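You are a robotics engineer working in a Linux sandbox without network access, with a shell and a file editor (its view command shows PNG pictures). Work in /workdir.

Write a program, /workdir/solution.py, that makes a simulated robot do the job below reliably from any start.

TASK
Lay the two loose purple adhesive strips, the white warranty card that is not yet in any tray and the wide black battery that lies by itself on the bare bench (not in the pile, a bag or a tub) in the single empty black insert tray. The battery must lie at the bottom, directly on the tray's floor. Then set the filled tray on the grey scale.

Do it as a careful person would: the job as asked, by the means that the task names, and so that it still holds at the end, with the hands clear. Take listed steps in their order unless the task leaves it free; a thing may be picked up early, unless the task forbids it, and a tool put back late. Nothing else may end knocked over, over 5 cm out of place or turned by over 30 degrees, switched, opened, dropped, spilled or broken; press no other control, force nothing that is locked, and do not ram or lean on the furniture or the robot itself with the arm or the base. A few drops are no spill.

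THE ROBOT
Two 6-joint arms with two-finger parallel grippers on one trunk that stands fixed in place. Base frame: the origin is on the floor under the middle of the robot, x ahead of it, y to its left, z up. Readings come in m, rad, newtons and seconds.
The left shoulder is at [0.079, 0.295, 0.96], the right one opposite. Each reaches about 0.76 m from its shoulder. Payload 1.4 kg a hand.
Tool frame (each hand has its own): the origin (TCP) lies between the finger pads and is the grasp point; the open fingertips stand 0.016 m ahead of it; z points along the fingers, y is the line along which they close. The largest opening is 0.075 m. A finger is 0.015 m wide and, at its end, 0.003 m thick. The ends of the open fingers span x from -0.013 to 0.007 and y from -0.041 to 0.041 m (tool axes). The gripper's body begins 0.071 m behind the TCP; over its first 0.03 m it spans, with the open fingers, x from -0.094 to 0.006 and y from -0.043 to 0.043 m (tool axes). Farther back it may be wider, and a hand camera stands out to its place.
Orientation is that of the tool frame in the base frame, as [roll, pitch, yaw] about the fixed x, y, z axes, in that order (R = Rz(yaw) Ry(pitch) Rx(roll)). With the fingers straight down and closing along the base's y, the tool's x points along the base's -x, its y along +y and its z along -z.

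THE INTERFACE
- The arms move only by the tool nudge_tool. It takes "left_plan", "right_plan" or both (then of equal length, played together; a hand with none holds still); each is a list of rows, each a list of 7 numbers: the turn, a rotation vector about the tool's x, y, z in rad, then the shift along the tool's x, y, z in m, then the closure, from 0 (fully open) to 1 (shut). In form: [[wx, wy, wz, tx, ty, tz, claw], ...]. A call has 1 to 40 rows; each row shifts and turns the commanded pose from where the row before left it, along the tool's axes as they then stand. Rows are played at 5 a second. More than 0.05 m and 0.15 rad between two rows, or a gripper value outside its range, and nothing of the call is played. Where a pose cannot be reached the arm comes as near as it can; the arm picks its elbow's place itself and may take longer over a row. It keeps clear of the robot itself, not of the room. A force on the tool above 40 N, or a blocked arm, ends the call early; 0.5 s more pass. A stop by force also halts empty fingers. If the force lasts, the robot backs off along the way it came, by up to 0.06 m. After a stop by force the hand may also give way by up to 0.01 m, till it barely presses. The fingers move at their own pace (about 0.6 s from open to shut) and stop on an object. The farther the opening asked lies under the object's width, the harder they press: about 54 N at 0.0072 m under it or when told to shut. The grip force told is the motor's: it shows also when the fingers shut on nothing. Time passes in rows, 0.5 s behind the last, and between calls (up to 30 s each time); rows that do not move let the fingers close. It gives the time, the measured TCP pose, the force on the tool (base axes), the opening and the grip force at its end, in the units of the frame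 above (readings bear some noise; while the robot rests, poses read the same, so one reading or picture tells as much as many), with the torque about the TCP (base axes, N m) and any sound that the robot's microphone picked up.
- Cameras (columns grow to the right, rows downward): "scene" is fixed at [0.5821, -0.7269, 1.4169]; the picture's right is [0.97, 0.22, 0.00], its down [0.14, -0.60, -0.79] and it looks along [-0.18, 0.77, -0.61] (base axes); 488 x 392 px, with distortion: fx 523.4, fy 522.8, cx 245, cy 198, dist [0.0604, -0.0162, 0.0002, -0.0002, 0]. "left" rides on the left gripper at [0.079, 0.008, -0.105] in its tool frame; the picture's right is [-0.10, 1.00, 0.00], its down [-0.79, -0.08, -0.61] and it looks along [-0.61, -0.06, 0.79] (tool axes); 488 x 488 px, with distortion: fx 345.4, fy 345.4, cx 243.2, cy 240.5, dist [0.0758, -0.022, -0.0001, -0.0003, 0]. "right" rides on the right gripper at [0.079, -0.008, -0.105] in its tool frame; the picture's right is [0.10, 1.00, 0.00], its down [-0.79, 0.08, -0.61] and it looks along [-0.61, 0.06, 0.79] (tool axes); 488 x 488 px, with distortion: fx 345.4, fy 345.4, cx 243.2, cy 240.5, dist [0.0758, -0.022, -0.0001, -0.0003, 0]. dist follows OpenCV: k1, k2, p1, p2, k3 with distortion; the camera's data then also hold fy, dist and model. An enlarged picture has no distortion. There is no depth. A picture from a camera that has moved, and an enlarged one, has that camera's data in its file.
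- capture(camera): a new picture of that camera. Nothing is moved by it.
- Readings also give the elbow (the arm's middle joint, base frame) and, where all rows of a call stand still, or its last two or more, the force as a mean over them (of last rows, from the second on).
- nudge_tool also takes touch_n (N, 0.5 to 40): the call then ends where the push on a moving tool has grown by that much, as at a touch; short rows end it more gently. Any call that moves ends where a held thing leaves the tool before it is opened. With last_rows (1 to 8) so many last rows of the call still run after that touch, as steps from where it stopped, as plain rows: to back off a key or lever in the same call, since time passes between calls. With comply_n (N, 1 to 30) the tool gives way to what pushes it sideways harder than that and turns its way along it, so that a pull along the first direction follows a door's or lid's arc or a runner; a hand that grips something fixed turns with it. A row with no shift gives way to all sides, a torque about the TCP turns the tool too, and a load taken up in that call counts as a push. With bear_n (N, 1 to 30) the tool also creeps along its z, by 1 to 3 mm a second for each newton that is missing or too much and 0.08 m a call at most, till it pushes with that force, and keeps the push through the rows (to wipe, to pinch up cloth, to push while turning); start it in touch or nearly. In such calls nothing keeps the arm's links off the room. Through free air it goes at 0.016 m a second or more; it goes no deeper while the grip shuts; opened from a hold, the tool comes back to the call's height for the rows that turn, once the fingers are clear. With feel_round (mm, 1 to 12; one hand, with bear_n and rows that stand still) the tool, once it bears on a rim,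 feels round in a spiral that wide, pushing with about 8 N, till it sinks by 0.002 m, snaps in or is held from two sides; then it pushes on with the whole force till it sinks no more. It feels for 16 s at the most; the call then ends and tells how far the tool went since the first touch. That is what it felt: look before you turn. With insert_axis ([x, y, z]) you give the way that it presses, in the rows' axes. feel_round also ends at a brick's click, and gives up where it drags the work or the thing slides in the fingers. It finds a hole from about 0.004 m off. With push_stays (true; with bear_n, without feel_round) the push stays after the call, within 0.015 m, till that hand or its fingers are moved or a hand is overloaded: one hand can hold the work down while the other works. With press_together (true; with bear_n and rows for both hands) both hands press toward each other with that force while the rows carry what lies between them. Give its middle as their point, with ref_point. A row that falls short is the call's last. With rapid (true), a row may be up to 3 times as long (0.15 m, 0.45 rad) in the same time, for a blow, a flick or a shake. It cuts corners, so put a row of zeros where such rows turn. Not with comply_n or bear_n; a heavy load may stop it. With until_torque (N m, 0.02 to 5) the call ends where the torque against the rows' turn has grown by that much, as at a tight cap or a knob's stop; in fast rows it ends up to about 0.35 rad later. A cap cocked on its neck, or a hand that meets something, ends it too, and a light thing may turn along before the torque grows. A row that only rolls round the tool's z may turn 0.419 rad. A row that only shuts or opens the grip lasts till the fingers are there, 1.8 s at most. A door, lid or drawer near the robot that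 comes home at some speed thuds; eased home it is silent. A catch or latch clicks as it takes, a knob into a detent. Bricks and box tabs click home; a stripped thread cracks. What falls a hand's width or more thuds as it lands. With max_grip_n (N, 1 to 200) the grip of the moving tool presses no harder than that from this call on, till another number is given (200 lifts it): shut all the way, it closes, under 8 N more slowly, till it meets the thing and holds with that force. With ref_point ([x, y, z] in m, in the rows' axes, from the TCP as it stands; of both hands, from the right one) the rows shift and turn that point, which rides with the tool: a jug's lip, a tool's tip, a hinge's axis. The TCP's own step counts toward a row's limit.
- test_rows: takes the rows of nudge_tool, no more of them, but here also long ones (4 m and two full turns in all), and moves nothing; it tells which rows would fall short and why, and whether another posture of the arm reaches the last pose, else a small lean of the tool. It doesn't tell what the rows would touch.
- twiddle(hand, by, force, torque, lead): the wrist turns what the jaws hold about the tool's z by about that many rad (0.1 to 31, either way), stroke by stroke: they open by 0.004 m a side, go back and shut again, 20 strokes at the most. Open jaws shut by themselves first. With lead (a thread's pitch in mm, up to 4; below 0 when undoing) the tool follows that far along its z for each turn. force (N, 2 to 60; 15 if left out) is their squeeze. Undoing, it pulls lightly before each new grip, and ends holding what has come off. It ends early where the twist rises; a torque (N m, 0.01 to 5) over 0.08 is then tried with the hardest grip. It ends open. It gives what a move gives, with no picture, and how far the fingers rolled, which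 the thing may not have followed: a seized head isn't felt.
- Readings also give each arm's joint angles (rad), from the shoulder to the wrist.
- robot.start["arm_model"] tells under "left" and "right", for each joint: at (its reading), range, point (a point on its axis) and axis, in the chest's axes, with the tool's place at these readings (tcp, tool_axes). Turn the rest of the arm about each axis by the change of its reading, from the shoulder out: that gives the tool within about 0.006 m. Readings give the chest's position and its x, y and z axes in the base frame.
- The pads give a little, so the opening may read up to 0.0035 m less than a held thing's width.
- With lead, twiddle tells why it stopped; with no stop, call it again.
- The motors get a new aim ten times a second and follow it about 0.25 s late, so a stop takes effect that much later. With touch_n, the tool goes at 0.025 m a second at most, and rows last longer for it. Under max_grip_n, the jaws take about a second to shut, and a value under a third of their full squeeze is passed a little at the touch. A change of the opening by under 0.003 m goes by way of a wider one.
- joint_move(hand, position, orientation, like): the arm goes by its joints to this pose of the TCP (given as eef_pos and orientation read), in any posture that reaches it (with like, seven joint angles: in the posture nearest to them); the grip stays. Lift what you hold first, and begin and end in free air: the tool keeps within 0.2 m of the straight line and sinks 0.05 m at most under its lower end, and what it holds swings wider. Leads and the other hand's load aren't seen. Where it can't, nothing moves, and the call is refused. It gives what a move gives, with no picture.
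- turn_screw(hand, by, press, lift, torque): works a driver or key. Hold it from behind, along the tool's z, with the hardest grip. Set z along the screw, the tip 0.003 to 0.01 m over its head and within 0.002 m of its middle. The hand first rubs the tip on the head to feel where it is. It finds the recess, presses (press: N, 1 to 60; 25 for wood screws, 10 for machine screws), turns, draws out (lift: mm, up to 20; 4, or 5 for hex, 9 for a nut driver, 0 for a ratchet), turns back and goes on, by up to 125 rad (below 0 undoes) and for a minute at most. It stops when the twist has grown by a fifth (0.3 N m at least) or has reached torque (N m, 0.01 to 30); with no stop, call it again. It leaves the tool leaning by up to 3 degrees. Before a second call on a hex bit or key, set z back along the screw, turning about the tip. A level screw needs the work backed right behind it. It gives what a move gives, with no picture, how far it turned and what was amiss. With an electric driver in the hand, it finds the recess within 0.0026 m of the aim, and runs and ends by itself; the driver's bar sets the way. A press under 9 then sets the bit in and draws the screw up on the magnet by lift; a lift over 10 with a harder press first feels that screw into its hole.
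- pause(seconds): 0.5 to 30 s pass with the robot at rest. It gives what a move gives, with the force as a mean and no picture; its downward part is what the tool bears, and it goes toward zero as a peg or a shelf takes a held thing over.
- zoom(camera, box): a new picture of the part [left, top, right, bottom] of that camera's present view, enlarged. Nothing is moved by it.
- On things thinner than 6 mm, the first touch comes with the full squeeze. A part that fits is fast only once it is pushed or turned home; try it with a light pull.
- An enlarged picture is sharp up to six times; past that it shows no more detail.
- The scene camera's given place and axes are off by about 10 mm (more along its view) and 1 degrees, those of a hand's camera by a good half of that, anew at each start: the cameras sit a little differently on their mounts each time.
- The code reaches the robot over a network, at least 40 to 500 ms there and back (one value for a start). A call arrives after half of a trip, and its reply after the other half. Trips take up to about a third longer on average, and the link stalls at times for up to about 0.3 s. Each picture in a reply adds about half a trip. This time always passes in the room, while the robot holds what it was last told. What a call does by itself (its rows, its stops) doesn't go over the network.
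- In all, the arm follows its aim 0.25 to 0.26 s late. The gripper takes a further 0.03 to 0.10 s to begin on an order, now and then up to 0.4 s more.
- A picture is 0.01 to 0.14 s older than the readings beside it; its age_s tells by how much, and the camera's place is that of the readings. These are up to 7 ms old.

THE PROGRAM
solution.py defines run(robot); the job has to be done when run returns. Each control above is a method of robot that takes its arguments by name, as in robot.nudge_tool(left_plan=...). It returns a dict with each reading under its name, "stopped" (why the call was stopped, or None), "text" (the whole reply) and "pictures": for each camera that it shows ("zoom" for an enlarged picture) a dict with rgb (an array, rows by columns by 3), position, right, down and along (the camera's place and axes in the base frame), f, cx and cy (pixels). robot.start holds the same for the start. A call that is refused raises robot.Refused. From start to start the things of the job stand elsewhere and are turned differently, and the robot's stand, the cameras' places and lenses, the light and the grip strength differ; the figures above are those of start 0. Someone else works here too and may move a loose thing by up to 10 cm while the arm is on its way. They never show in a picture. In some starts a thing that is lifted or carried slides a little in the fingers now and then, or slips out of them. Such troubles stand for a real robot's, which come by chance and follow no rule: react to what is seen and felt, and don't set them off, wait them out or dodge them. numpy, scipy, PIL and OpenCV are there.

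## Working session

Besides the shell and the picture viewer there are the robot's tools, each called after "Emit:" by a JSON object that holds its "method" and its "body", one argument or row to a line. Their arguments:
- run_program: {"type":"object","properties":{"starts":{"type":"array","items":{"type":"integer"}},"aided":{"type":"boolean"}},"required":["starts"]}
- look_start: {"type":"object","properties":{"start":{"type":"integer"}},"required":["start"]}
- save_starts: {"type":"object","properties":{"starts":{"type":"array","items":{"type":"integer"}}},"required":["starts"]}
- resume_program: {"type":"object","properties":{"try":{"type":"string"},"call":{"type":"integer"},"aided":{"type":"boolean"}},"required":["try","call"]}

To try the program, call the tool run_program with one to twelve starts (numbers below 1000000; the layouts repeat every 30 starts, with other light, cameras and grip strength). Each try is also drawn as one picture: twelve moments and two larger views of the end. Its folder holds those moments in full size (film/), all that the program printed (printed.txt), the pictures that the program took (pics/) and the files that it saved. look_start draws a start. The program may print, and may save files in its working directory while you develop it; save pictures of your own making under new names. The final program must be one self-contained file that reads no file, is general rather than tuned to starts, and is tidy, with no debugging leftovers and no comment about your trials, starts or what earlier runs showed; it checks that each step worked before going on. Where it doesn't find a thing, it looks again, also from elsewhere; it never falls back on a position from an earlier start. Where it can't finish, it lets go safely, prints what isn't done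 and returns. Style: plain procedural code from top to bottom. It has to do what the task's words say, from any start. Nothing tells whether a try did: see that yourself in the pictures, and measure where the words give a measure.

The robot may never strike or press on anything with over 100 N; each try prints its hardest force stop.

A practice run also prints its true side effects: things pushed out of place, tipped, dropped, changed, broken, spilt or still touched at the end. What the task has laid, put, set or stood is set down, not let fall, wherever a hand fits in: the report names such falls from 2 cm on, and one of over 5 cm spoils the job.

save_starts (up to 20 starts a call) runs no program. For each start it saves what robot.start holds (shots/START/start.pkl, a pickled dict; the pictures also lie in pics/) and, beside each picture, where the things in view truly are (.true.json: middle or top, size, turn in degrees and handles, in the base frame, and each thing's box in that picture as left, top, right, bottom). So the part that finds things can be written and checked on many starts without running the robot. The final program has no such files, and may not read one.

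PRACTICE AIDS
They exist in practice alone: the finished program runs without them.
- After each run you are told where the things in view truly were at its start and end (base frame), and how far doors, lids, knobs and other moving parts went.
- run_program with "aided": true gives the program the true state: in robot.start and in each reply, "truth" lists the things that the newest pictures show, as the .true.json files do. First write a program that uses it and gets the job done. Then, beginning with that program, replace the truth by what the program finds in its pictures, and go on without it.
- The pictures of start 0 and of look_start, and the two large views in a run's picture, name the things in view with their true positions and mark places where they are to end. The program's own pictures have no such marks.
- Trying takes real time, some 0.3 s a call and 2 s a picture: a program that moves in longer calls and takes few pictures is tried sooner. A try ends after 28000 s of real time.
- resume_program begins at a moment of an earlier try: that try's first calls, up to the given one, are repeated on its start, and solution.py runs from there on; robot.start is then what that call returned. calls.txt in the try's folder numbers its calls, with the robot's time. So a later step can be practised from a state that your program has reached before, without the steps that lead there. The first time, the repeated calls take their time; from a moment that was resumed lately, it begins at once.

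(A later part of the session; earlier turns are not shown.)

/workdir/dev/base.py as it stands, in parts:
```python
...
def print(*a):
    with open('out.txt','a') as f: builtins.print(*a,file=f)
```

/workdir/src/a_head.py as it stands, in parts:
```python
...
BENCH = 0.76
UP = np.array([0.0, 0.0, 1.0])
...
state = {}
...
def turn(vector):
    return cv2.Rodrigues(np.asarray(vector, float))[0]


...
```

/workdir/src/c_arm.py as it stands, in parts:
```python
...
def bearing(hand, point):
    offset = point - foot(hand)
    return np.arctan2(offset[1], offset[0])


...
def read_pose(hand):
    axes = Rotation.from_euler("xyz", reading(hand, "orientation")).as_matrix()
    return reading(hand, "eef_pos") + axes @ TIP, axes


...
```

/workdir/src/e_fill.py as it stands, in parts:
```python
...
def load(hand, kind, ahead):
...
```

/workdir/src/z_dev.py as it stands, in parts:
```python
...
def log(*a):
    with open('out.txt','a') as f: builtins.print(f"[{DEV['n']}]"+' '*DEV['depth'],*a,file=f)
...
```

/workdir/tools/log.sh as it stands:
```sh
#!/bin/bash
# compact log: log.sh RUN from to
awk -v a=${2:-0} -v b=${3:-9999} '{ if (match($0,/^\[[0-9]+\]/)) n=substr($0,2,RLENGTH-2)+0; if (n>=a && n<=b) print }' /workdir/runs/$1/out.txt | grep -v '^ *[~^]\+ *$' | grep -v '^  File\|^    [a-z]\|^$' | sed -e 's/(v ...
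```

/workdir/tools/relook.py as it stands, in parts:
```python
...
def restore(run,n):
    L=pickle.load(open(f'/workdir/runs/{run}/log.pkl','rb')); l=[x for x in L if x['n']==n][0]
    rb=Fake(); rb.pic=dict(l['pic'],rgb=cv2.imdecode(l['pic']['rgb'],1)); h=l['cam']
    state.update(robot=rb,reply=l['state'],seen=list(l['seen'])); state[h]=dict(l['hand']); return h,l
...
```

View /workdir/view/m.png

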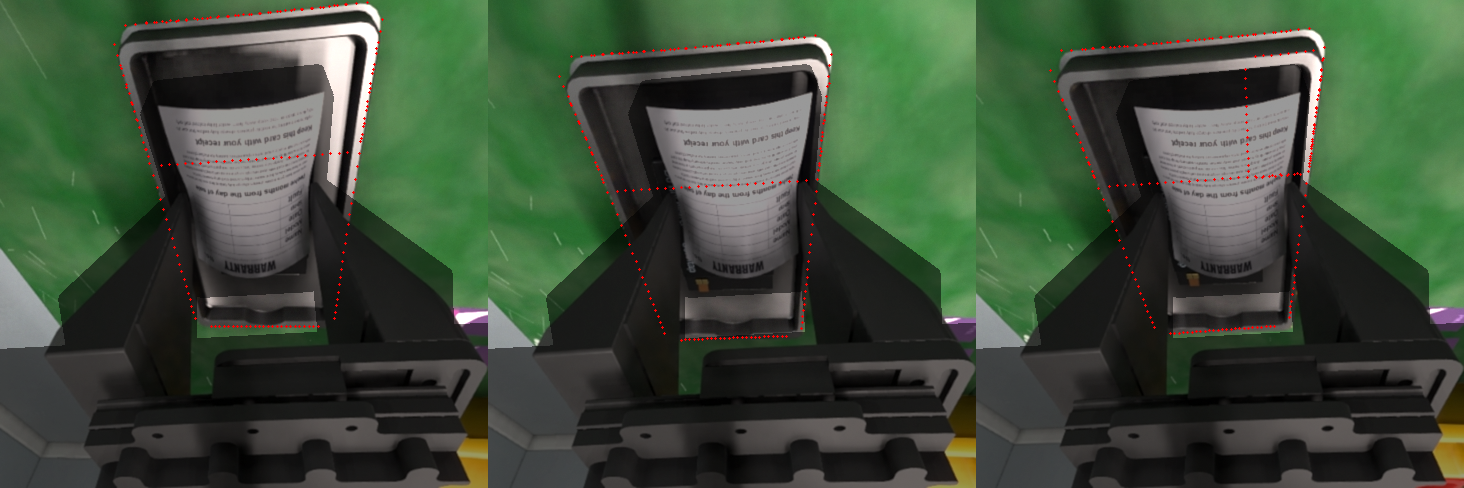

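```bash
cd /workdir && cat > /tmp/t.py <<'E'
import sys; sys.path.insert(0,'/workdir/tools')
from relook import *
for run in ['018_start1','018_start2','018_start3','018_start7','018_start12','018_start14']:
    L=pickle.load(open(f'/workdir/runs/{run}/log.pkl','rb')); rows=[]
    for l,nx in zip(L,L[1:]):
        if l['hand'].get('mount') is None or np.allclose(l['hand']['lean'],nx['hand']['lean']): continue
        restore(run,l['n']) if False else state.update(reply=l['state'])
        tip,A=read_pose('left')
        if tip[2]-BENCH>0.07: continue
        lean=nx['hand']['lean']; w=Rotation.from_matrix(A@lean@A.T).as_rotvec(); b=bearing('left',tip)
        rows.append(np.r_[np.degrees(Rotation.from_matrix(lean).as_rotvec()),np.degrees(turn(-b*UP)@w),nx['hand']['sag']*1000])
    R=np.array(rows); print(run,len(R),'tool mean',R[:,:3].mean(0).round(1),'sd',R[:,:3].std(0).round(1),'| arm mean',R[:,3:6].mean(0).round(1),'sd',R[:,3:6].std(0).round(1),'sag',R[:,6].mean().round(1),R[:,6].std().round(1))
E
python /tmp/t.py
```

```text
Traceback (most recent call last):
  File "/tmp/t.py", line 6, in <module>
    if l['hand'].get('mount') is None or np.allclose(l['hand']['lean'],nx['hand']['lean']): continue
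                                                                       ~~~~~~~~~~^^^^^^^^
KeyError: 'lean'
```

```bash
cd /workdir && sed -i "s/rows=\[\]/rows=[]; L=[l for l in L if l['cam']=='left']/" /tmp/t.py && python /tmp/t.py
```

```text
018_start1 19 tool mean [-0.3 -2.8  0.6] sd [1.2 0.9 0.3] | arm mean [-0.  -3.2 -0.4] sd [0.3 0.5 0.3] sag 2.8 0.9
018_start2 8 tool mean [0.3 1.3 0.1] sd [0.7 0.8 0.1] | arm mean [-0.6  1.2 -0.2] sd [0.8 0.6 0.1] sag -0.7 0.5
018_start3 19 tool mean [-2.7  1.3  0.4] sd [0.5 1.4 0.1] | arm mean [2.9 1.3 0.7] sd [0.3 0.5 0.6] sag -4.1 2.1
018_start7 20 tool mean [ 0.1 -0.1 -0.1] sd [0.5 0.7 0.1] | arm mean [ 0. -0.  0.] sd [0.5 0.7 0. ] sag 0.7 1.6
018_start12 8 tool mean [-1.7  4.3  0.6] sd [1.7 1.8 0.3] | arm mean [ 1.9  4.8 -0.3] sd [0.6 0.5 0.2] sag -5.2 1.5
018_start14 7 tool mean [ 0.7 -1.7  0.3] sd [1.2 0.3 0.2] | arm mean [ 0.2 -2.1 -0.3] sd [0.3 0.6 0. ] sag 1.4 1.0
```

```bash
cd /workdir && cat > tools/track.py <<'E'
import sys,pickle,numpy as np
# prints when things' true places change while not held
for run in sys.argv[1:]:
    L=pickle.load(open(f'/workdir/runs/{run}/log.pkl','rb')); last={}; out=[]
    for l in L:
        for t in l['truth'] or []:
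            k=t['name']
            if k not in('insert tray','check scale','wide battery','warranty card') or t['centre'][1]>0.5: continue
            c=np.array(t['centre']); hold=l['hand'].get('holding')
            if hold and k.endswith(hold): last.pop(k,None); continue
            if k in last and np.linalg.norm(c-last[k][1])>0.006: out.append(f"{k.split()[-1]} {last[k][0]}->{l['n']} {((c-last[k][1])*1000).round().astype(int).tolist()}")
            last[k]=(l['n'],c)
    print(run,'; '.join(out))
E
python tools/track.py 018_start{1,2,3,7,12,14} 015_start5; tools/log.sh 018_start1 30 50 150 | grep -v TRUTH; sed -n '30,48p' runs/018_start1/calls.txt | tr '\n' ';'
```

```text
018_start1 tray 30->34 [-13, 13, 0]
018_start2 
018_start3 
018_start7 card 166->170 [1, 6, 0]
018_start12 
018_start14 
015_start5 battery 82->86 [7, 7, 0]; card 148->152 [3, 8, 0]
[30] < holds True tip=[.489,-.058,.033] Fz=-1.6 w=.0549
[30] < pick = True 
[30] > lay (left .384 0)
[34] < holds True tip=[.337,.111,.033] Fz=-1.0 w=.0549
[34] < look (<tray .352,.094 y134 s0.97 m1.00 v0.3>)) lean=[-0.9 -2.9 0.4] sag=3.5 h=34
[36] < holds True tip=[.354,.097,.032] Fz=-0.8 w=.0549
[36] < look (<tray .351,.093 y134 s1.00 m1.00 v0.3> <card .490,.164 y50 s0.87 m1.00 v0.4>)) lean=[-0.7 -2.7 0.3] sag=3.5 h=32
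[46] < touch_down None tip=[.353,.093,.006] Fz=5.7 w=.0549
[47] < holds True tip=[.353,.093,.006] Fz=5.7 w=.0549
[50] < lay = True 
30 42.3 s capture;31 45.9 s nudge_tool;32 47.1 s nudge_tool;33 48.3 s nudge_tool;34 48.5 s capture;35 50.4 s nudge_tool;36 50.5 s capture;37 52.5 s nudge_tool;38 53.8 s nudge_tool;39 55.0 s nudge_tool;40 56.2 s nudge_tool;41 57.5 s nudge_tool;42 59.1 s nudge_tool;43 60.4 s nudge_tool;44 61.6 s nudge_tool;45 62.9 s nudge_tool;46 64.1 s nudge_tool;47 64.2 s capture;48 66.3 s nudge_tool;
```

```bash
cd /workdir && ls && cat build.sh && cat src/a_head.py src/b_vision.py
```

```text
__pycache__
build.sh
dev
pics
runs
shots
solution.py
src
start0
tools
view
#!/bin/bash
# usage: build.sh [dev file]
cd /workdir
if [ -n "$1" ]; then cat src/[a-f]_*.py $1 src/z_dev.py > solution.py; else cat src/[a-g]_*.py src/z_dev.py > solution.py; fi
python -m py_compile solution.py
"""Fill the empty insert tray (battery, warranty card, two strips) and set it on the scale."""
import cv2
import numpy as np
from scipy.optimize import least_squares
from scipy.spatial.transform import Rotation

BENCH = 0.76
UP = np.array([0.0, 0.0, 1.0])

# Of each thing: length, width, height of its top, height of its lower edge, corner radius.
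SHAPE = {
    "tray": (0.187, 0.100, 0.013, 0.0, 0.012),
    "scale": (0.170, 0.160, 0.018, 0.013, 0.024),
    "battery": (0.098, 0.056, 0.004, 0.0, 0.005),
    "card": (0.072, 0.064, 0.0, 0.0, 0.004),
    "strip": (0.056, 0.030, 0.0, 0.0, 0.004),
}
FLANGE = 0.002  # by which the tray's foot stands out beyond its walls
BUTTON = np.array([0.063, 0.0514, 0.018])  # the scale's tare button, in the scale's frame

# How well a patch of a picture must match a thing to count as one.
LEAST = {"tray": 0.72, "scale": 0.6, "battery": 0.75, "card": 0.65, "strip": 0.5}

# The point between the fingertips, in the tool frame. All poses below are of this point.
TIP = np.array([0.003, 0.0, 0.016])
WIDE = 0.075

# The openings at which the fingers hold and free each thing, and how far it then stands out
# ahead of the fingertips and above them.
PINCH = {"battery": 0.045, "card": 0.053, "strip": 0.044}
RELEASE = {"battery": 0.064, "card": 0.069, "strip": 0.063}
HELD = {"battery": (0.053, 0.003), "card": (0.044, 0.02), "strip": (0.023, 0.02)}
CARRY = 0.030

# The tray is carried by an end wall: how far that is from its middle, the opening with which
# the fingers straddle it, and how high it is lifted.
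WALL = 0.087
STRADDLE = 0.028
LIFT = 0.036

state = {}


class Unfinished(Exception):
    """The job cannot be taken further."""


# ---------------------------------------------------------------- geometry

def turn(vector):
    return cv2.Rodrigues(np.asarray(vector, float))[0]


def turn_between(a, b):
    """The rotation vector, in the axes of a, that takes a to b."""
    return Rotation.from_matrix(a.T @ b).as_rotvec()


def along(angle):
    return np.array([np.cos(angle), np.sin(angle), 0.0])


def wrapped(angle, period=2 * np.pi):
    return (angle + period / 2) % period - period / 2


def at_height(point, height):
    return np.array([point[0], point[1], BENCH + height])


def attitude(heading, tilt):
    """Fingers down and closing level, leaning by tilt toward heading."""
    return turn(heading * UP) @ turn([0, -tilt, 0]) @ np.diag([-1.0, 1.0, -1.0])


def local(thing, points):
    """Points in the frame of a thing, whose x runs along its length."""
    return (points - thing["at"]) @ turn(thing["yaw"] * UP)


def placed(thing, points):
    """Points of a thing's own frame in the base frame."""
    return thing["at"] + np.asarray(points) @ turn(thing["yaw"] * UP).T


def box(thing, half_length, half_width, low, high):
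    """The corners of a box round the middle of a thing."""
    return placed(thing, [[x, y, z] for x in (-half_length, half_length) for y in (-half_width, half_width)
                          for z in (low, high)])


def outside(thing, points):
    """How far points lie outside the outline of a thing, seen from above."""
    return (np.abs(local(thing, points)[..., :2]) - np.array(SHAPE[thing["kind"]][:2]) / 2).max(-1)


# ---------------------------------------------------------------- pictures

def greenness(rgb):
    return (rgb[..., 1] - np.maximum(rgb[..., 0], rgb[..., 2])) / (rgb[..., 1] + 20)


def ramp(value, low, high):
    return np.clip((value - low) / (high - low), 0, 1)


def view_of(picture):
    """A picture with its camera, and how much each pixel looks like the bench or a thing."""
    rgb = picture["rgb"].astype(np.float32)
    soft = cv2.GaussianBlur(rgb, (0, 0), 0.8)
    green = ramp(greenness(soft), 0.06, 0.17)
    level = np.median(soft[..., 1][green > 0.9]) if (green > 0.9).sum() > 500 else 85.0
    low, high = soft.min(-1), soft.max(-1)
    violet = (np.minimum(soft[..., 0], soft[..., 2]) - soft[..., 1]) / (soft[..., 1] + 20)
    purple = ramp(violet, 0.04, 0.12)
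    white = ramp(cv2.dilate(low, np.ones((3, 3))) / level, 1.2, 1.5) * ramp(low / (high + 1), 0.55, 0.7)
    vivid = (1 - green) * (1 - purple) * ramp(high - low, 60, 90)
    plain = (1 - green) * (1 - purple) - vivid
    return {
        "rgb": rgb,
        "eye": np.array(picture["position"], float),
        "axes": np.array([picture["right"], picture["down"], picture["along"]], float).T,
        "focal": np.array([picture["f"], picture.get("fy", picture["f"])]),
        "centre": np.array([picture["cx"], picture["cy"]]),
        "bend": picture.get("dist", (0, 0))[:2],
        "free": np.ones(green.shape, np.float32),
        "green": green,
        "purple": purple,
        "vivid": vivid,
        "tray": 1 - green - vivid,
        "battery": plain * (1 - 0.2 * white),
        "scale": plain * ramp(low / (high + 1), 0.55, 0.7) * ramp(high / level, 0.7, 1.0),
        "card": white * (1 - purple),
        "strip": np.maximum(purple, white),
    }


def bulge(view, flat):
    square = np.minimum((flat ** 2).sum(-1, keepdims=True), 2.0)
    return 1 + view["bend"][0] * square + view["bend"][1] * square ** 2


def project(view, points):
    seen = (points - view["eye"]) @ view["axes"]
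    flat = seen[..., :2] / np.maximum(seen[..., 2:], 1e-4)
    return flat * bulge(view, flat) * view["focal"] + view["centre"]


def ray(view, pixel):
    flat = bent = (pixel - view["centre"]) / view["focal"]
    for _ in range(5):
        flat = bent / bulge(view, flat)
    return view["axes"] @ np.r_[flat, 1.0]


def sample(image, pixels):
    """The image at a 2-D array of pixel places; zero beyond its border."""
    pixels = np.clip(pixels, -9, 9999).astype(np.float32)
    return cv2.remap(image.astype(np.float32), pixels[..., 0], pixels[..., 1], cv2.INTER_LINEAR)


def hide(view, corners):
    """Marks the part of a view that a convex body covers."""
    pixels = project(view, corners).clip(-3000, 3000).astype(np.int32)
    hull = cv2.convexHull(pixels)
    cv2.fillConvexPoly(view["free"], hull, 0)
    cv2.polylines(view["free"], [hull], True, 0, 9)


def grid(centre, yaw, half_length, half_width, step):
    x, y = np.meshgrid(np.arange(-half_length, half_length + step / 2, step),
                       np.arange(-half_width, half_width + step / 2, step), indexing="ij")
    return centre + x[..., None] * along(yaw) + y[..., None] * along(yaw + np.pi / 2)


def share(view, colour, points):
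    """The share of the visible points that show a colour, and the share that is visible."""
    pixels = project(view, points)
    free = sample(view["free"], pixels)
    return (sample(view[colour], pixels) * free).sum() / (free.sum() + 1e-6), free.mean()


# ---------------------------------------------------------------- finding things

def candidates(view, kind, centre, radius, least):
    """Rectangles of a thing's size and colour with green bench round them, best first.
    Less of it need be in view where it lies as it was last seen."""
    length, width, height, under, _ = SHAPE[kind]
    step = 0.002 if length < 0.1 else 0.003
    half = round((radius + length / 2 + 0.012) / step)
    points = grid(at_height(centre, (height + under) / 2), 0, half * step, half * step, step)
    pixels = project(view, points)
    reach = points - view["eye"]
    free = sample(view["free"], pixels) * (-reach[..., 2] > 0.4 * np.linalg.norm(reach, axis=-1))
    layers = np.dstack([sample(view[kind], pixels) * free, sample(view["green"], pixels) * free, free])

    def total(image, margin):
        size = [int((side + 2 * margin) / step / 2) * 2 + 1 for side in (width, length)]
        return cv2.boxFilter(image, -1, size, normalize=False, borderType=cv2.BORDER_CONSTANT), size[0] * size[1]

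    known = [(thing["yaw"], ramp(np.linalg.norm(points[..., :2] - thing["at"][:2], axis=-1), 0.035, 0))
             for thing in state["seen"] if thing["kind"] == kind][:3]
    best = np.zeros(free.shape, np.float32)
    best_yaw = np.zeros(free.shape, np.float32)
    slack = 0.002 + length / 60
    for degrees in range(0, 180, 4):
        matrix = cv2.getRotationMatrix2D((half, half), -degrees, 1)
        turned = cv2.warpAffine(layers.astype(np.float32), matrix, free.shape)
        inner = total(turned, -slack / 2)[0]
        (near, near_area), (far, far_area) = total(turned, slack), total(turned, slack + 0.006)
        ring = far - near
        both = np.dstack([inner[..., 0] / (inner[..., 2] + 3) * ring[..., 1] / (ring[..., 2] + 1),
                          ring[..., 2] / (far_area - near_area)])
        score, visible = cv2.split(cv2.warpAffine(both, matrix, free.shape, flags=cv2.WARP_INVERSE_MAP | cv2.INTER_LINEAR))
        expected = np.zeros(free.shape)
        for yaw, nearness in known:
            if abs(wrapped(np.radians(degrees) - yaw, np.pi)) < 0.2:
                expected = np.maximum(expected, nearness)
        score *= ramp(visible + 0.25 * (expected > 0), 0.4, 0.55) * (0.9 + 0.1 * visible) * (1 + 0.1 * expected)
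        best_yaw[score > best] = np.radians(degrees)
        best = np.maximum(best, score)
    best[np.linalg.norm(points[..., :2] - centre[:2], axis=-1) > radius] = 0
    found = []
    while best.max() > least and len(found) < 3:
        index = np.unravel_index(best.argmax(), best.shape)
        thing = {"kind": kind, "at": at_height(points[index], 0), "yaw": float(best_yaw[index]),
                 "score": float(best[index])}
        found.append(thing)
        best[outside(thing, points) < width / 4] = 0
    return found


def face_button(view, scale):
    """Turns a sighting of the scale by quarter turns till its dark button is in its place."""
    def darkness(thing):
        pixels = project(view, grid(placed(thing, BUTTON), thing["yaw"], 0.012, 0.012, 0.001))
        light = sample(view["rgb"][..., 1], pixels)
        dark = (light < 0.65 * np.percentile(light, 85)) * (1 - sample(view["green"], pixels))
        return dark.mean() * (sample(view["free"], pixels).min() > 0.5)

    turns = sorted((dict(scale, yaw=scale["yaw"] + k * np.pi / 2) for k in range(4)), key=darkness)
    return dict(turns[-1], button=darkness(turns[-1]) > 0.12 + darkness(turns[-2]))


def silhouette(thing, eye):
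    """Points on the straight sides of a thing's outline as seen from eye, and their normals."""
    length, width, height, under, corner = SHAPE[thing["kind"]]
    inset = FLANGE if thing["kind"] == "tray" else 0
    eye = local(thing, eye)
    points, normals = [], []
    for side in range(4):
        normal, tangent = along(side * np.pi / 2), along((side + 1) * np.pi / 2)
        out, span = (width / 2, length / 2) if side % 2 else (length / 2, width / 2)
        upper = (out - inset - eye @ normal) / (eye[2] - height) > (out - eye @ normal) / (eye[2] - under)
        middle = normal * (out - inset) + height * UP if upper else normal * out + under * UP
        for offset in np.linspace(corner - span, span - corner, int(np.clip(span / 0.002, 8, 25))):
            points.append(middle + offset * tangent)
            normals.append(normal)
    return np.array(points), np.array(normals)


def edges(view, thing, model, reach):
    """Searches across a thing's outline for the place where its colour ends. Gives for each
    point whether that was found, whether it is in view, its pixel and the way across."""
    points, normals = model
    pixels = project(view, placed(thing, points))
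    tangent = project(view, placed(thing, points + 1e-3 * np.cross(normals, UP))) - pixels
    across = tangent[:, ::-1] * [1, -1] / (np.linalg.norm(tangent, axis=1, keepdims=True) + 1e-9)
    across *= np.sign(((project(view, placed(thing, points + 1e-3 * normals)) - pixels) * across).sum(1))[:, None]
    steps = np.arange(-reach - 4, reach + 4.1, 0.5)
    lines = pixels[:, None] + steps[:, None] * across[:, None]
    window = np.lib.stride_tricks.sliding_window_view
    alike = window(sample(view[thing["kind"]], lines), 17, axis=1)
    free = window(sample(view["free"], lines), 17, axis=1).min(-1) > 0.99
    fall = (alike[..., :7].mean(-1) - alike[..., 10:].mean(-1)) * free
    best = (fall - 0.3 * np.abs(steps[8:-8]) / reach).argmax(1)
    rows = np.arange(len(points))
    piece = window(sample(view["rgb"], lines), 17, axis=1)[rows, best]
    inner, change = piece[..., :3].mean(-1), piece[..., -3:].mean(-1) - piece[..., :3].mean(-1)
    mix = np.einsum("nck,nc->nk", piece - inner[..., None], change) / ((change ** 2).sum(1)[:, None] + 1e-6)
    offset = steps[best + 8] + 0.5 * (8.5 - mix.clip(0, 1).sum(1))
    return fall[rows, best] > 0.45, free[:, free.shape[1] // 2], pixels + offset[:, None] * across, across


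def leaned(view, pivot, change):
    """The view after its camera is tipped about pivot and raised."""
    tip = turn([change[0], change[1], 0])
    return dict(view, eye=pivot + tip @ (view["eye"] - pivot) + change[2] * UP, axes=tip @ view["axes"])


def fit(view, pivot, things):
    """Fits the outlines of things, and with them the camera's lean and height over the bench."""
    first = np.r_[0, 0, 0, np.ravel([[*thing["at"][:2], thing["yaw"]] for thing in things])]
    spread = np.r_[0.03, 0.03, 0.005, [0.01, 0.01, 0.2] * len(things)]
    models = [silhouette(thing, view["eye"]) for thing in things]

    def moved(x):
        return [dict(thing, at=at_height(own, 0), yaw=own[2]) for thing, own in zip(things, x[3:].reshape(-1, 3))]

    def gaps(x):
        camera = leaned(view, pivot, x)
        return [((project(camera, placed(thing, model[0])) - pixels) * across).sum(1) * found
                for thing, model, (found, _, pixels, across) in zip(moved(x), models, seen)]

    def misfit(x):
        soft = max(1.0, reach / 4)
        return np.r_[soft * np.arcsinh(np.concatenate(gaps(x)) / soft), (x - first) / spread]

    x = first
    for reach in (45, 18, 9, 5, 3):
        seen = [edges(leaned(view, pivot, x), thing, model, min(reach, round(250 * SHAPE[thing["kind"]][0])))
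                for thing, model in zip(moved(x), models)]
        x = least_squares(misfit, x, x_scale=spread, max_nfev=20).x
    fitted = moved(x)
    for thing, gap, (found, shown, _, _) in zip(fitted, gaps(x), seen):
        thing["match"] = (found & shown & (np.abs(gap) < 1.5)).sum() / max(shown.sum(), 12)
        thing["shown"] = shown.mean()
    return x[:3], fitted
```

```bash
cd /workdir && cat src/c_arm.py src/d_look.py
```

```text
# ---------------------------------------------------------------- arms

def foot(hand):
    return np.array([0.06, 0.3 if hand == "left" else -0.3, 0.96])


def bearing(hand, point):
    offset = point - foot(hand)
    return np.arctan2(offset[1], offset[0])


def joints_for(hand, tip, axes):
    """The six joint angles for a pose, and how far they stay from their limits."""
    upper, fore, wrist = 0.264, 0.2522, 0.074
    reach = tip - axes @ (TIP + [0.0438, 0, 0.1664]) - foot(hand)
    yaw = np.arctan2(reach[1], reach[0])
    rest = turn(-yaw * UP) @ axes @ turn([0, -np.pi / 2, 0])
    pitch = np.arctan2(-rest[2, 0], rest[0, 0])
    side = np.arcsin(np.clip(rest[1, 0], -1, 1))
    roll = np.arctan2(-rest[1, 2], rest[1, 1])
    out = np.hypot(reach[0], reach[1]) - 0.02 - wrist * np.cos(pitch)
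    down = -reach[2] - wrist * np.sin(pitch)
    elbow = np.arccos(np.clip((out ** 2 + down ** 2 - upper ** 2 - fore ** 2) / (2 * upper * fore), -1, 1))
    shoulder = np.arctan2(down, out) - np.arctan2(fore * np.sin(elbow), upper + fore * np.cos(elbow))
    bend = pitch - shoulder - elbow
    margin = min(elbow - 0.3, 2.7 - elbow, 1.536 - abs(bend - 0.24), 1.4 - abs(side), 2.05 - abs(roll))
    return np.array([yaw, shoulder, elbow, bend, side, roll]), margin


def reachable(hand, spot, heading, tilt, top=0.04):
    """Whether the hand can work at spot and above it, with some room for corrections."""
    axes = attitude(heading, tilt)
    ahead = 0.008 * along(bearing(hand, spot))
    return all(joints_for(hand, spot + ahead + rise * UP, axes)[1] > 0.08 for rise in (-0.02, top))


def reading(hand, name):
    return np.array(state["reply"][f"{hand}_{name}"])


def read_pose(hand):
    axes = Rotation.from_euler("xyz", reading(hand, "orientation")).as_matrix()
    return reading(hand, "eef_pos") + axes @ TIP, axes


def pose(hand):
    """The reading, corrected by the lean and sag that the hand's camera has measured."""
    tip, axes = read_pose(hand)
    return tip + state[hand]["sag"] * UP, axes @ state[hand]["lean"]


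def send(hand, rows, **options):
    state["reply"] = state["robot"].nudge_tool(**{hand + "_plan": np.array(rows).tolist()}, **options)
    return state["reply"]["stopped"]


def claw(opening):
    return float(np.clip(1 - opening / WIDE, 0, 1))


def follow(hand, path, **options):
    """Moves by the steps of a path of poses. The steps add to the last command, so that
    a path from the measured pose also makes up for what the soft joints trail behind."""
    frames = [(tip - axes @ state[hand]["lean"].T @ TIP, axes @ state[hand]["lean"].T) for tip, axes in path]
    rows = [[*turn_between(a, b), *(a.T @ (q - p)), claw(state[hand]["opening"])]
            for (p, a), (q, b) in zip(frames, frames[1:] + frames[-1:])]
    rows.append(rows[-1])
    for first in range(0, len(rows), 40):
        stopped = send(hand, rows[first:first + 40], **options)
        if stopped:
            return stopped
    return None


def heading_of(hand, tip, axes):
    """The heading of a pose, counted from the arm's direction as the wrist turns."""
    ahead = bearing(hand, tip)
    return ahead + wrapped(np.arctan2(-axes[0, 1], axes[1, 1]) - ahead)


def straight(hand, start, end, step):
    (p, a), (q, b) = start, end
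    swing = heading_of(hand, q, b) - heading_of(hand, p, a)
    rest = turn_between(turn(swing * UP) @ a, b)
    angle = abs(swing) + np.linalg.norm(rest)
    count = int(max(np.linalg.norm(q - p) / step, angle / min(0.12, 5 * step))) + 1
    return [(p + s * (q - p), turn(s * swing * UP) @ a @ turn(s * rest)) for s in np.linspace(0, 1, count + 1)]


def go(hand, tip, axes, within=0.003, step=0.02):
    """Goes straight to a pose and corrects what is left. Tells whether it got there."""
    for _ in range(5):
        stopped = follow(hand, straight(hand, pose(hand), (tip, axes), step))
        now, held = pose(hand)
        miss = np.linalg.norm(now - tip) + 0.05 * np.linalg.norm(turn_between(held, axes))
        if miss < within or stopped and "held thing" not in stopped:
            break
    return miss < within + 0.004


def rise(hand, height, step=0.01):
    """Goes straight up to a height over the bench, if the fingertips are under it."""
    tip, axes = pose(hand)
    if tip[2] < BENCH + height - 0.004:
        go(hand, at_height(tip, height), axes, 0.008, step)


def grip(hand, opening, step=WIDE):
    """Brings the fingers to an opening, by steps of the given size."""
    state[hand]["opening"] = opening
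    for _ in range(3):
        now = float(reading(hand, "opening"))
        widths = np.linspace(now, opening, int(abs(opening - now) / step) + 2)[1:]
        if not send(hand, [[0] * 6 + [claw(width)] for width in (*widths, opening)]):
            break


def yielding(hand, force):
    """The shift and turn that the command needs for the soft joints to press down with force."""
    tip, axes = read_pose(hand)
    angles = joints_for(hand, tip, axes)[0]
    steps = [(tip + 1e-5 * d[:3], turn(1e-5 * d[3:]) @ axes) for d in np.eye(6)]
    jacobian = np.linalg.pinv(np.array([joints_for(hand, *p)[0] - angles for p in steps]).T / 1e-5, 1e-3)
    change = jacobian @ (-force * jacobian[2] / [130, 130, 130, 60, 20, 20])
    return change[:3], change[3:]


def bear(hand, force, roll=np.zeros(3)):
    """Adds to the force with which the fingertips press down, and may roll them as well."""
    shift, twist = yielding(hand, force)
    tip, axes = pose(hand)
    follow(hand, [(tip + s * shift, turn(s * (twist + roll)) @ axes) for s in np.linspace(0, 1, 4)])


def pressure(hand):
    return float(reading(hand, "contact_force")[2])


def press_evenly(hand, force, heading):
    """Presses the open fingertips on the bench and rolls till both bear alike."""
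    step, last = np.radians(1.0), 0
    for _ in range(12):
        now = pressure(hand)
        uneven = along(heading) @ reading(hand, "moment") / now / 0.039 if now > 0.6 * force else 0
        if now > force - 1.5 and abs(uneven) < 0.4:
            break
        if uneven * last < 0:
            step *= 0.6
        last = uneven or last
        bear(hand, np.clip(force - now, -3, 6), along(heading) * step * np.clip(uneven, -1, 1))


def touch_down(hand, force):
    """Lowers what the hand holds till it rests."""
    for _ in range(6):
        if pressure(hand) > force:
            return
        bear(hand, 3)


def ease_off(hand):
    if pressure(hand) > 2:
        bear(hand, -pressure(hand))


# ---------------------------------------------------------------- looking

def hand_view(hand):
    """A new picture from the hand's camera, with the gripper's own outline marked."""
    view = view_of(state["robot"].capture(camera=hand)["pictures"][hand])
    if state[hand]["mount"] is None:
        return view
    tip, axes = pose(hand)
    view["eye"], view["axes"] = tip + axes @ state[hand]["mount"][0], axes @ state[hand]["mount"][1]
    half = float(reading(hand, "opening")) / 2
    finger = np.array([[0.001, 0, 0], [0.001, 0.003, 0], [-0.008, 0, 0], [-0.008, 0.003, 0],
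                       [-0.045, -0.004, -0.075], [0.003, 0, -0.07], [0.003, 0.026, -0.06], [-0.04, 0.03, -0.075]])
    for side in (-1, 1):
        hide(view, tip + (finger + [0, half, 0]) * [1, side, 1] @ axes.T)
    body = [[x, y, z] for x in (-0.1, 0.003) for y in (-0.07, 0.07) for z in (-0.077, -0.11)]
    hide(view, tip + np.array(body) @ axes.T)
    if state[hand]["holding"]:
        hide(view, tip + state[hand]["bulk"] @ axes.T)
    return view


def fingertip(excess, pixel):
    """The point of the dark wedge near pixel, in an image of how green each pixel has been."""
    left, top = int(pixel[0]) - 50, int(pixel[1]) - 45
    patch = cv2.resize(excess[top:top + 110, left:left + 100], None, fx=4, fy=4)
    finger, bench = np.percentile(patch[-40:], 15), np.median(patch[:80])
    dark = cv2.morphologyEx((patch < finger + 0.42 * (bench - finger)).astype(np.uint8),
                            cv2.MORPH_OPEN, np.ones((5, 5)))
    count, labels = cv2.connectedComponents(dark)
    if bench - finger < 14 or count < 2:
        return None
    rows, columns = np.nonzero(labels == np.bincount(labels[-1], minlength=count)[1:].argmax() + 1)
    point = rows.min()
    if not 20 < point < 380 or np.ptp(columns[rows < point + 16]) > 60 or np.ptp(columns[rows < point + 60]) > 120:
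        return None
    return np.array([left + columns[rows < point + 12].mean() / 4 - 0.4, top + point / 4 - 0.5])


def learn_mount(hand, views):
    """Works out where the camera sits on the hand from where it sees the open fingertips."""
    tip, axes = read_pose(hand)
    view = views[-1]
    excess = np.max([cv2.GaussianBlur(v["rgb"][..., 1] - v["rgb"][..., ::2].max(-1), (0, 0), 0.9) for v in views], 0)
    nominal = np.array([[0, -0.039, 0], [0, 0.039, 0]])
    pixels = [fingertip(excess, pixel) for pixel in project(view, tip + nominal @ axes.T)]
    if pixels[0] is None or pixels[1] is None:
        return
    rays = np.array([ray(view, pixel) for pixel in pixels]) @ axes
    eye = axes.T @ (view["eye"] - tip)
    middle = rays.mean(0)
    x = least_squares(lambda x: (eye + rays * x[4:, None] - x[:3] - nominal @ turn(x[3] * middle).T).ravel(),
                      [0, 0, 0, 0, 0.14, 0.14]).x
    if np.linalg.norm(x[:3]) < 0.025 and abs(x[3]) < 0.06:
        back = turn(-x[3] * middle)
        state[hand]["mount"] = back @ (eye - x[:3]), back @ axes.T @ view["axes"]


def same(a, b):
    return a["kind"] == b["kind"] and np.linalg.norm(a["at"] - b["at"]) < 0.025


def forget(thing):
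    state["seen"] = [other for other in state["seen"] if not same(thing, other)]


def remember(thing):
    forget(thing)
    state["seen"].insert(0, thing)


def credible(thing):
    """A thing that is only partly in view counts only where it has been seen before."""
    if any(same(thing, other) for other in state["seen"]):
        return thing["match"] > 0.6
    return thing["match"] > 0.7 and thing["match"] * thing["shown"] > 0.55


def look(hand, view=None):
    """Finds the things that lie on the bench in the hand camera's view, and corrects the
    hand's lean and sag by them. Returns the corrected view and the things."""
    view = hand_view(hand) if view is None else view
    tip, axes = pose(hand)
    radius = 0.08 + tip[2] - BENCH
    found = [thing for kind in SHAPE
             for thing in candidates(view, kind, tip, radius + SHAPE[kind][0] / 2, LEAST[kind])]
    things = []
    for thing in sorted(found, key=lambda thing: -thing["score"]):
        if all(outside(other, thing["at"]) > 0 and outside(thing, other["at"]) > 0 for other in things):
            things.append(face_button(view, thing) if thing["kind"] == "scale" else thing)
    while things:
        change, fitted = fit(view, tip, things)
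        doubtful = [k for k, thing in enumerate(fitted) if not credible(thing)]
        if not doubtful:
            state[hand]["lean"] = read_pose(hand)[1].T @ turn([*change[:2], 0]) @ axes
            state[hand]["sag"] += change[2]
            for thing in fitted:
                remember(thing)
            return leaned(view, tip, change), fitted
        del things[min(doubtful, key=lambda k: fitted[k]["match"] * fitted[k]["shown"])]
    return view, []


def overlook(hand, place, swivel=0.0):
    """Holds the hand's camera high over a place on the bench."""
    rise(hand, 0.05, 0.02)
    ahead = bearing(hand, place)
    distance = np.linalg.norm((place - foot(hand))[:2])
    radius = np.clip(distance - 0.04, 0.27, 0.46)
    tip = at_height(foot(hand) + radius * along(ahead), 0.15)
    wanted = np.clip(np.arctan2(distance - radius + 0.076, 0.27) - 0.42, 0, 0.5)
    for tilt in np.arange(wanted, 0.7, 0.05):
        if joints_for(hand, tip, attitude(ahead + swivel, tilt))[1] > 0.1:
            break
    go(hand, tip, attitude(ahead + swivel, tilt), 0.025, 0.035)


def scene_sightings(picture, kind):
    return candidates(view_of(picture), kind, np.array([0.45, 0, 0]), 0.45, LEAST[kind])


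def places_to_look(hand, kind):
    """Where a thing has been seen, then where the scene camera shows one, then all round."""
    yield from [thing["at"] for thing in state["seen"] if thing["kind"] == kind][:3]
    for picture in (state["robot"].start["pictures"]["scene"], None):
        picture = picture or state["robot"].capture(camera="scene")["pictures"]["scene"]
        yield from [thing["at"] for thing in scene_sightings(picture, kind)]
    inward = -1 if hand == "left" else 1
    for radius, degrees in ((0.35, 35), (0.48, 25), (0.48, 45), (0.6, 30), (0.6, 5), (0.45, 5), (0.35, 60)):
        yield foot(hand) + radius * along(inward * np.radians(degrees))


def get_ready(hand):
    """Opens a hand and turns it over the bench till its camera has seen both fingertips."""
    grip(hand, WIDE)
    views = []
    for place in places_to_look(hand, "tray"):
        for swivel in (0.4, 0.0):
            overlook(hand, place, swivel)
            views.append(hand_view(hand))
        learn_mount(hand, views)
        if state[hand]["mount"] is not None:
            return
    raise Unfinished(f"the {hand} camera does not show the fingertips")


def find(hand, kind):
    """Looks from one place after another till a thing of this kind is seen well. A full hand
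    looks from either side, past what it holds."""
    for place in places_to_look(hand, kind):
        for side in (0.11, -0.11) if state[hand]["holding"] else (0, 0):
            overlook(hand, place + side * along(bearing(hand, place) + np.pi / 2))
            view, things = look(hand)
            thing = max((thing for thing in things if thing["kind"] == kind),
                        key=lambda thing: thing["shown"] * thing["score"], default=None)
            if thing and thing["shown"] > 0.5 and thing.get("button", True):
                return view, thing
            if thing:
                place = thing["at"]
            elif not side:
                break
    return None, None
```

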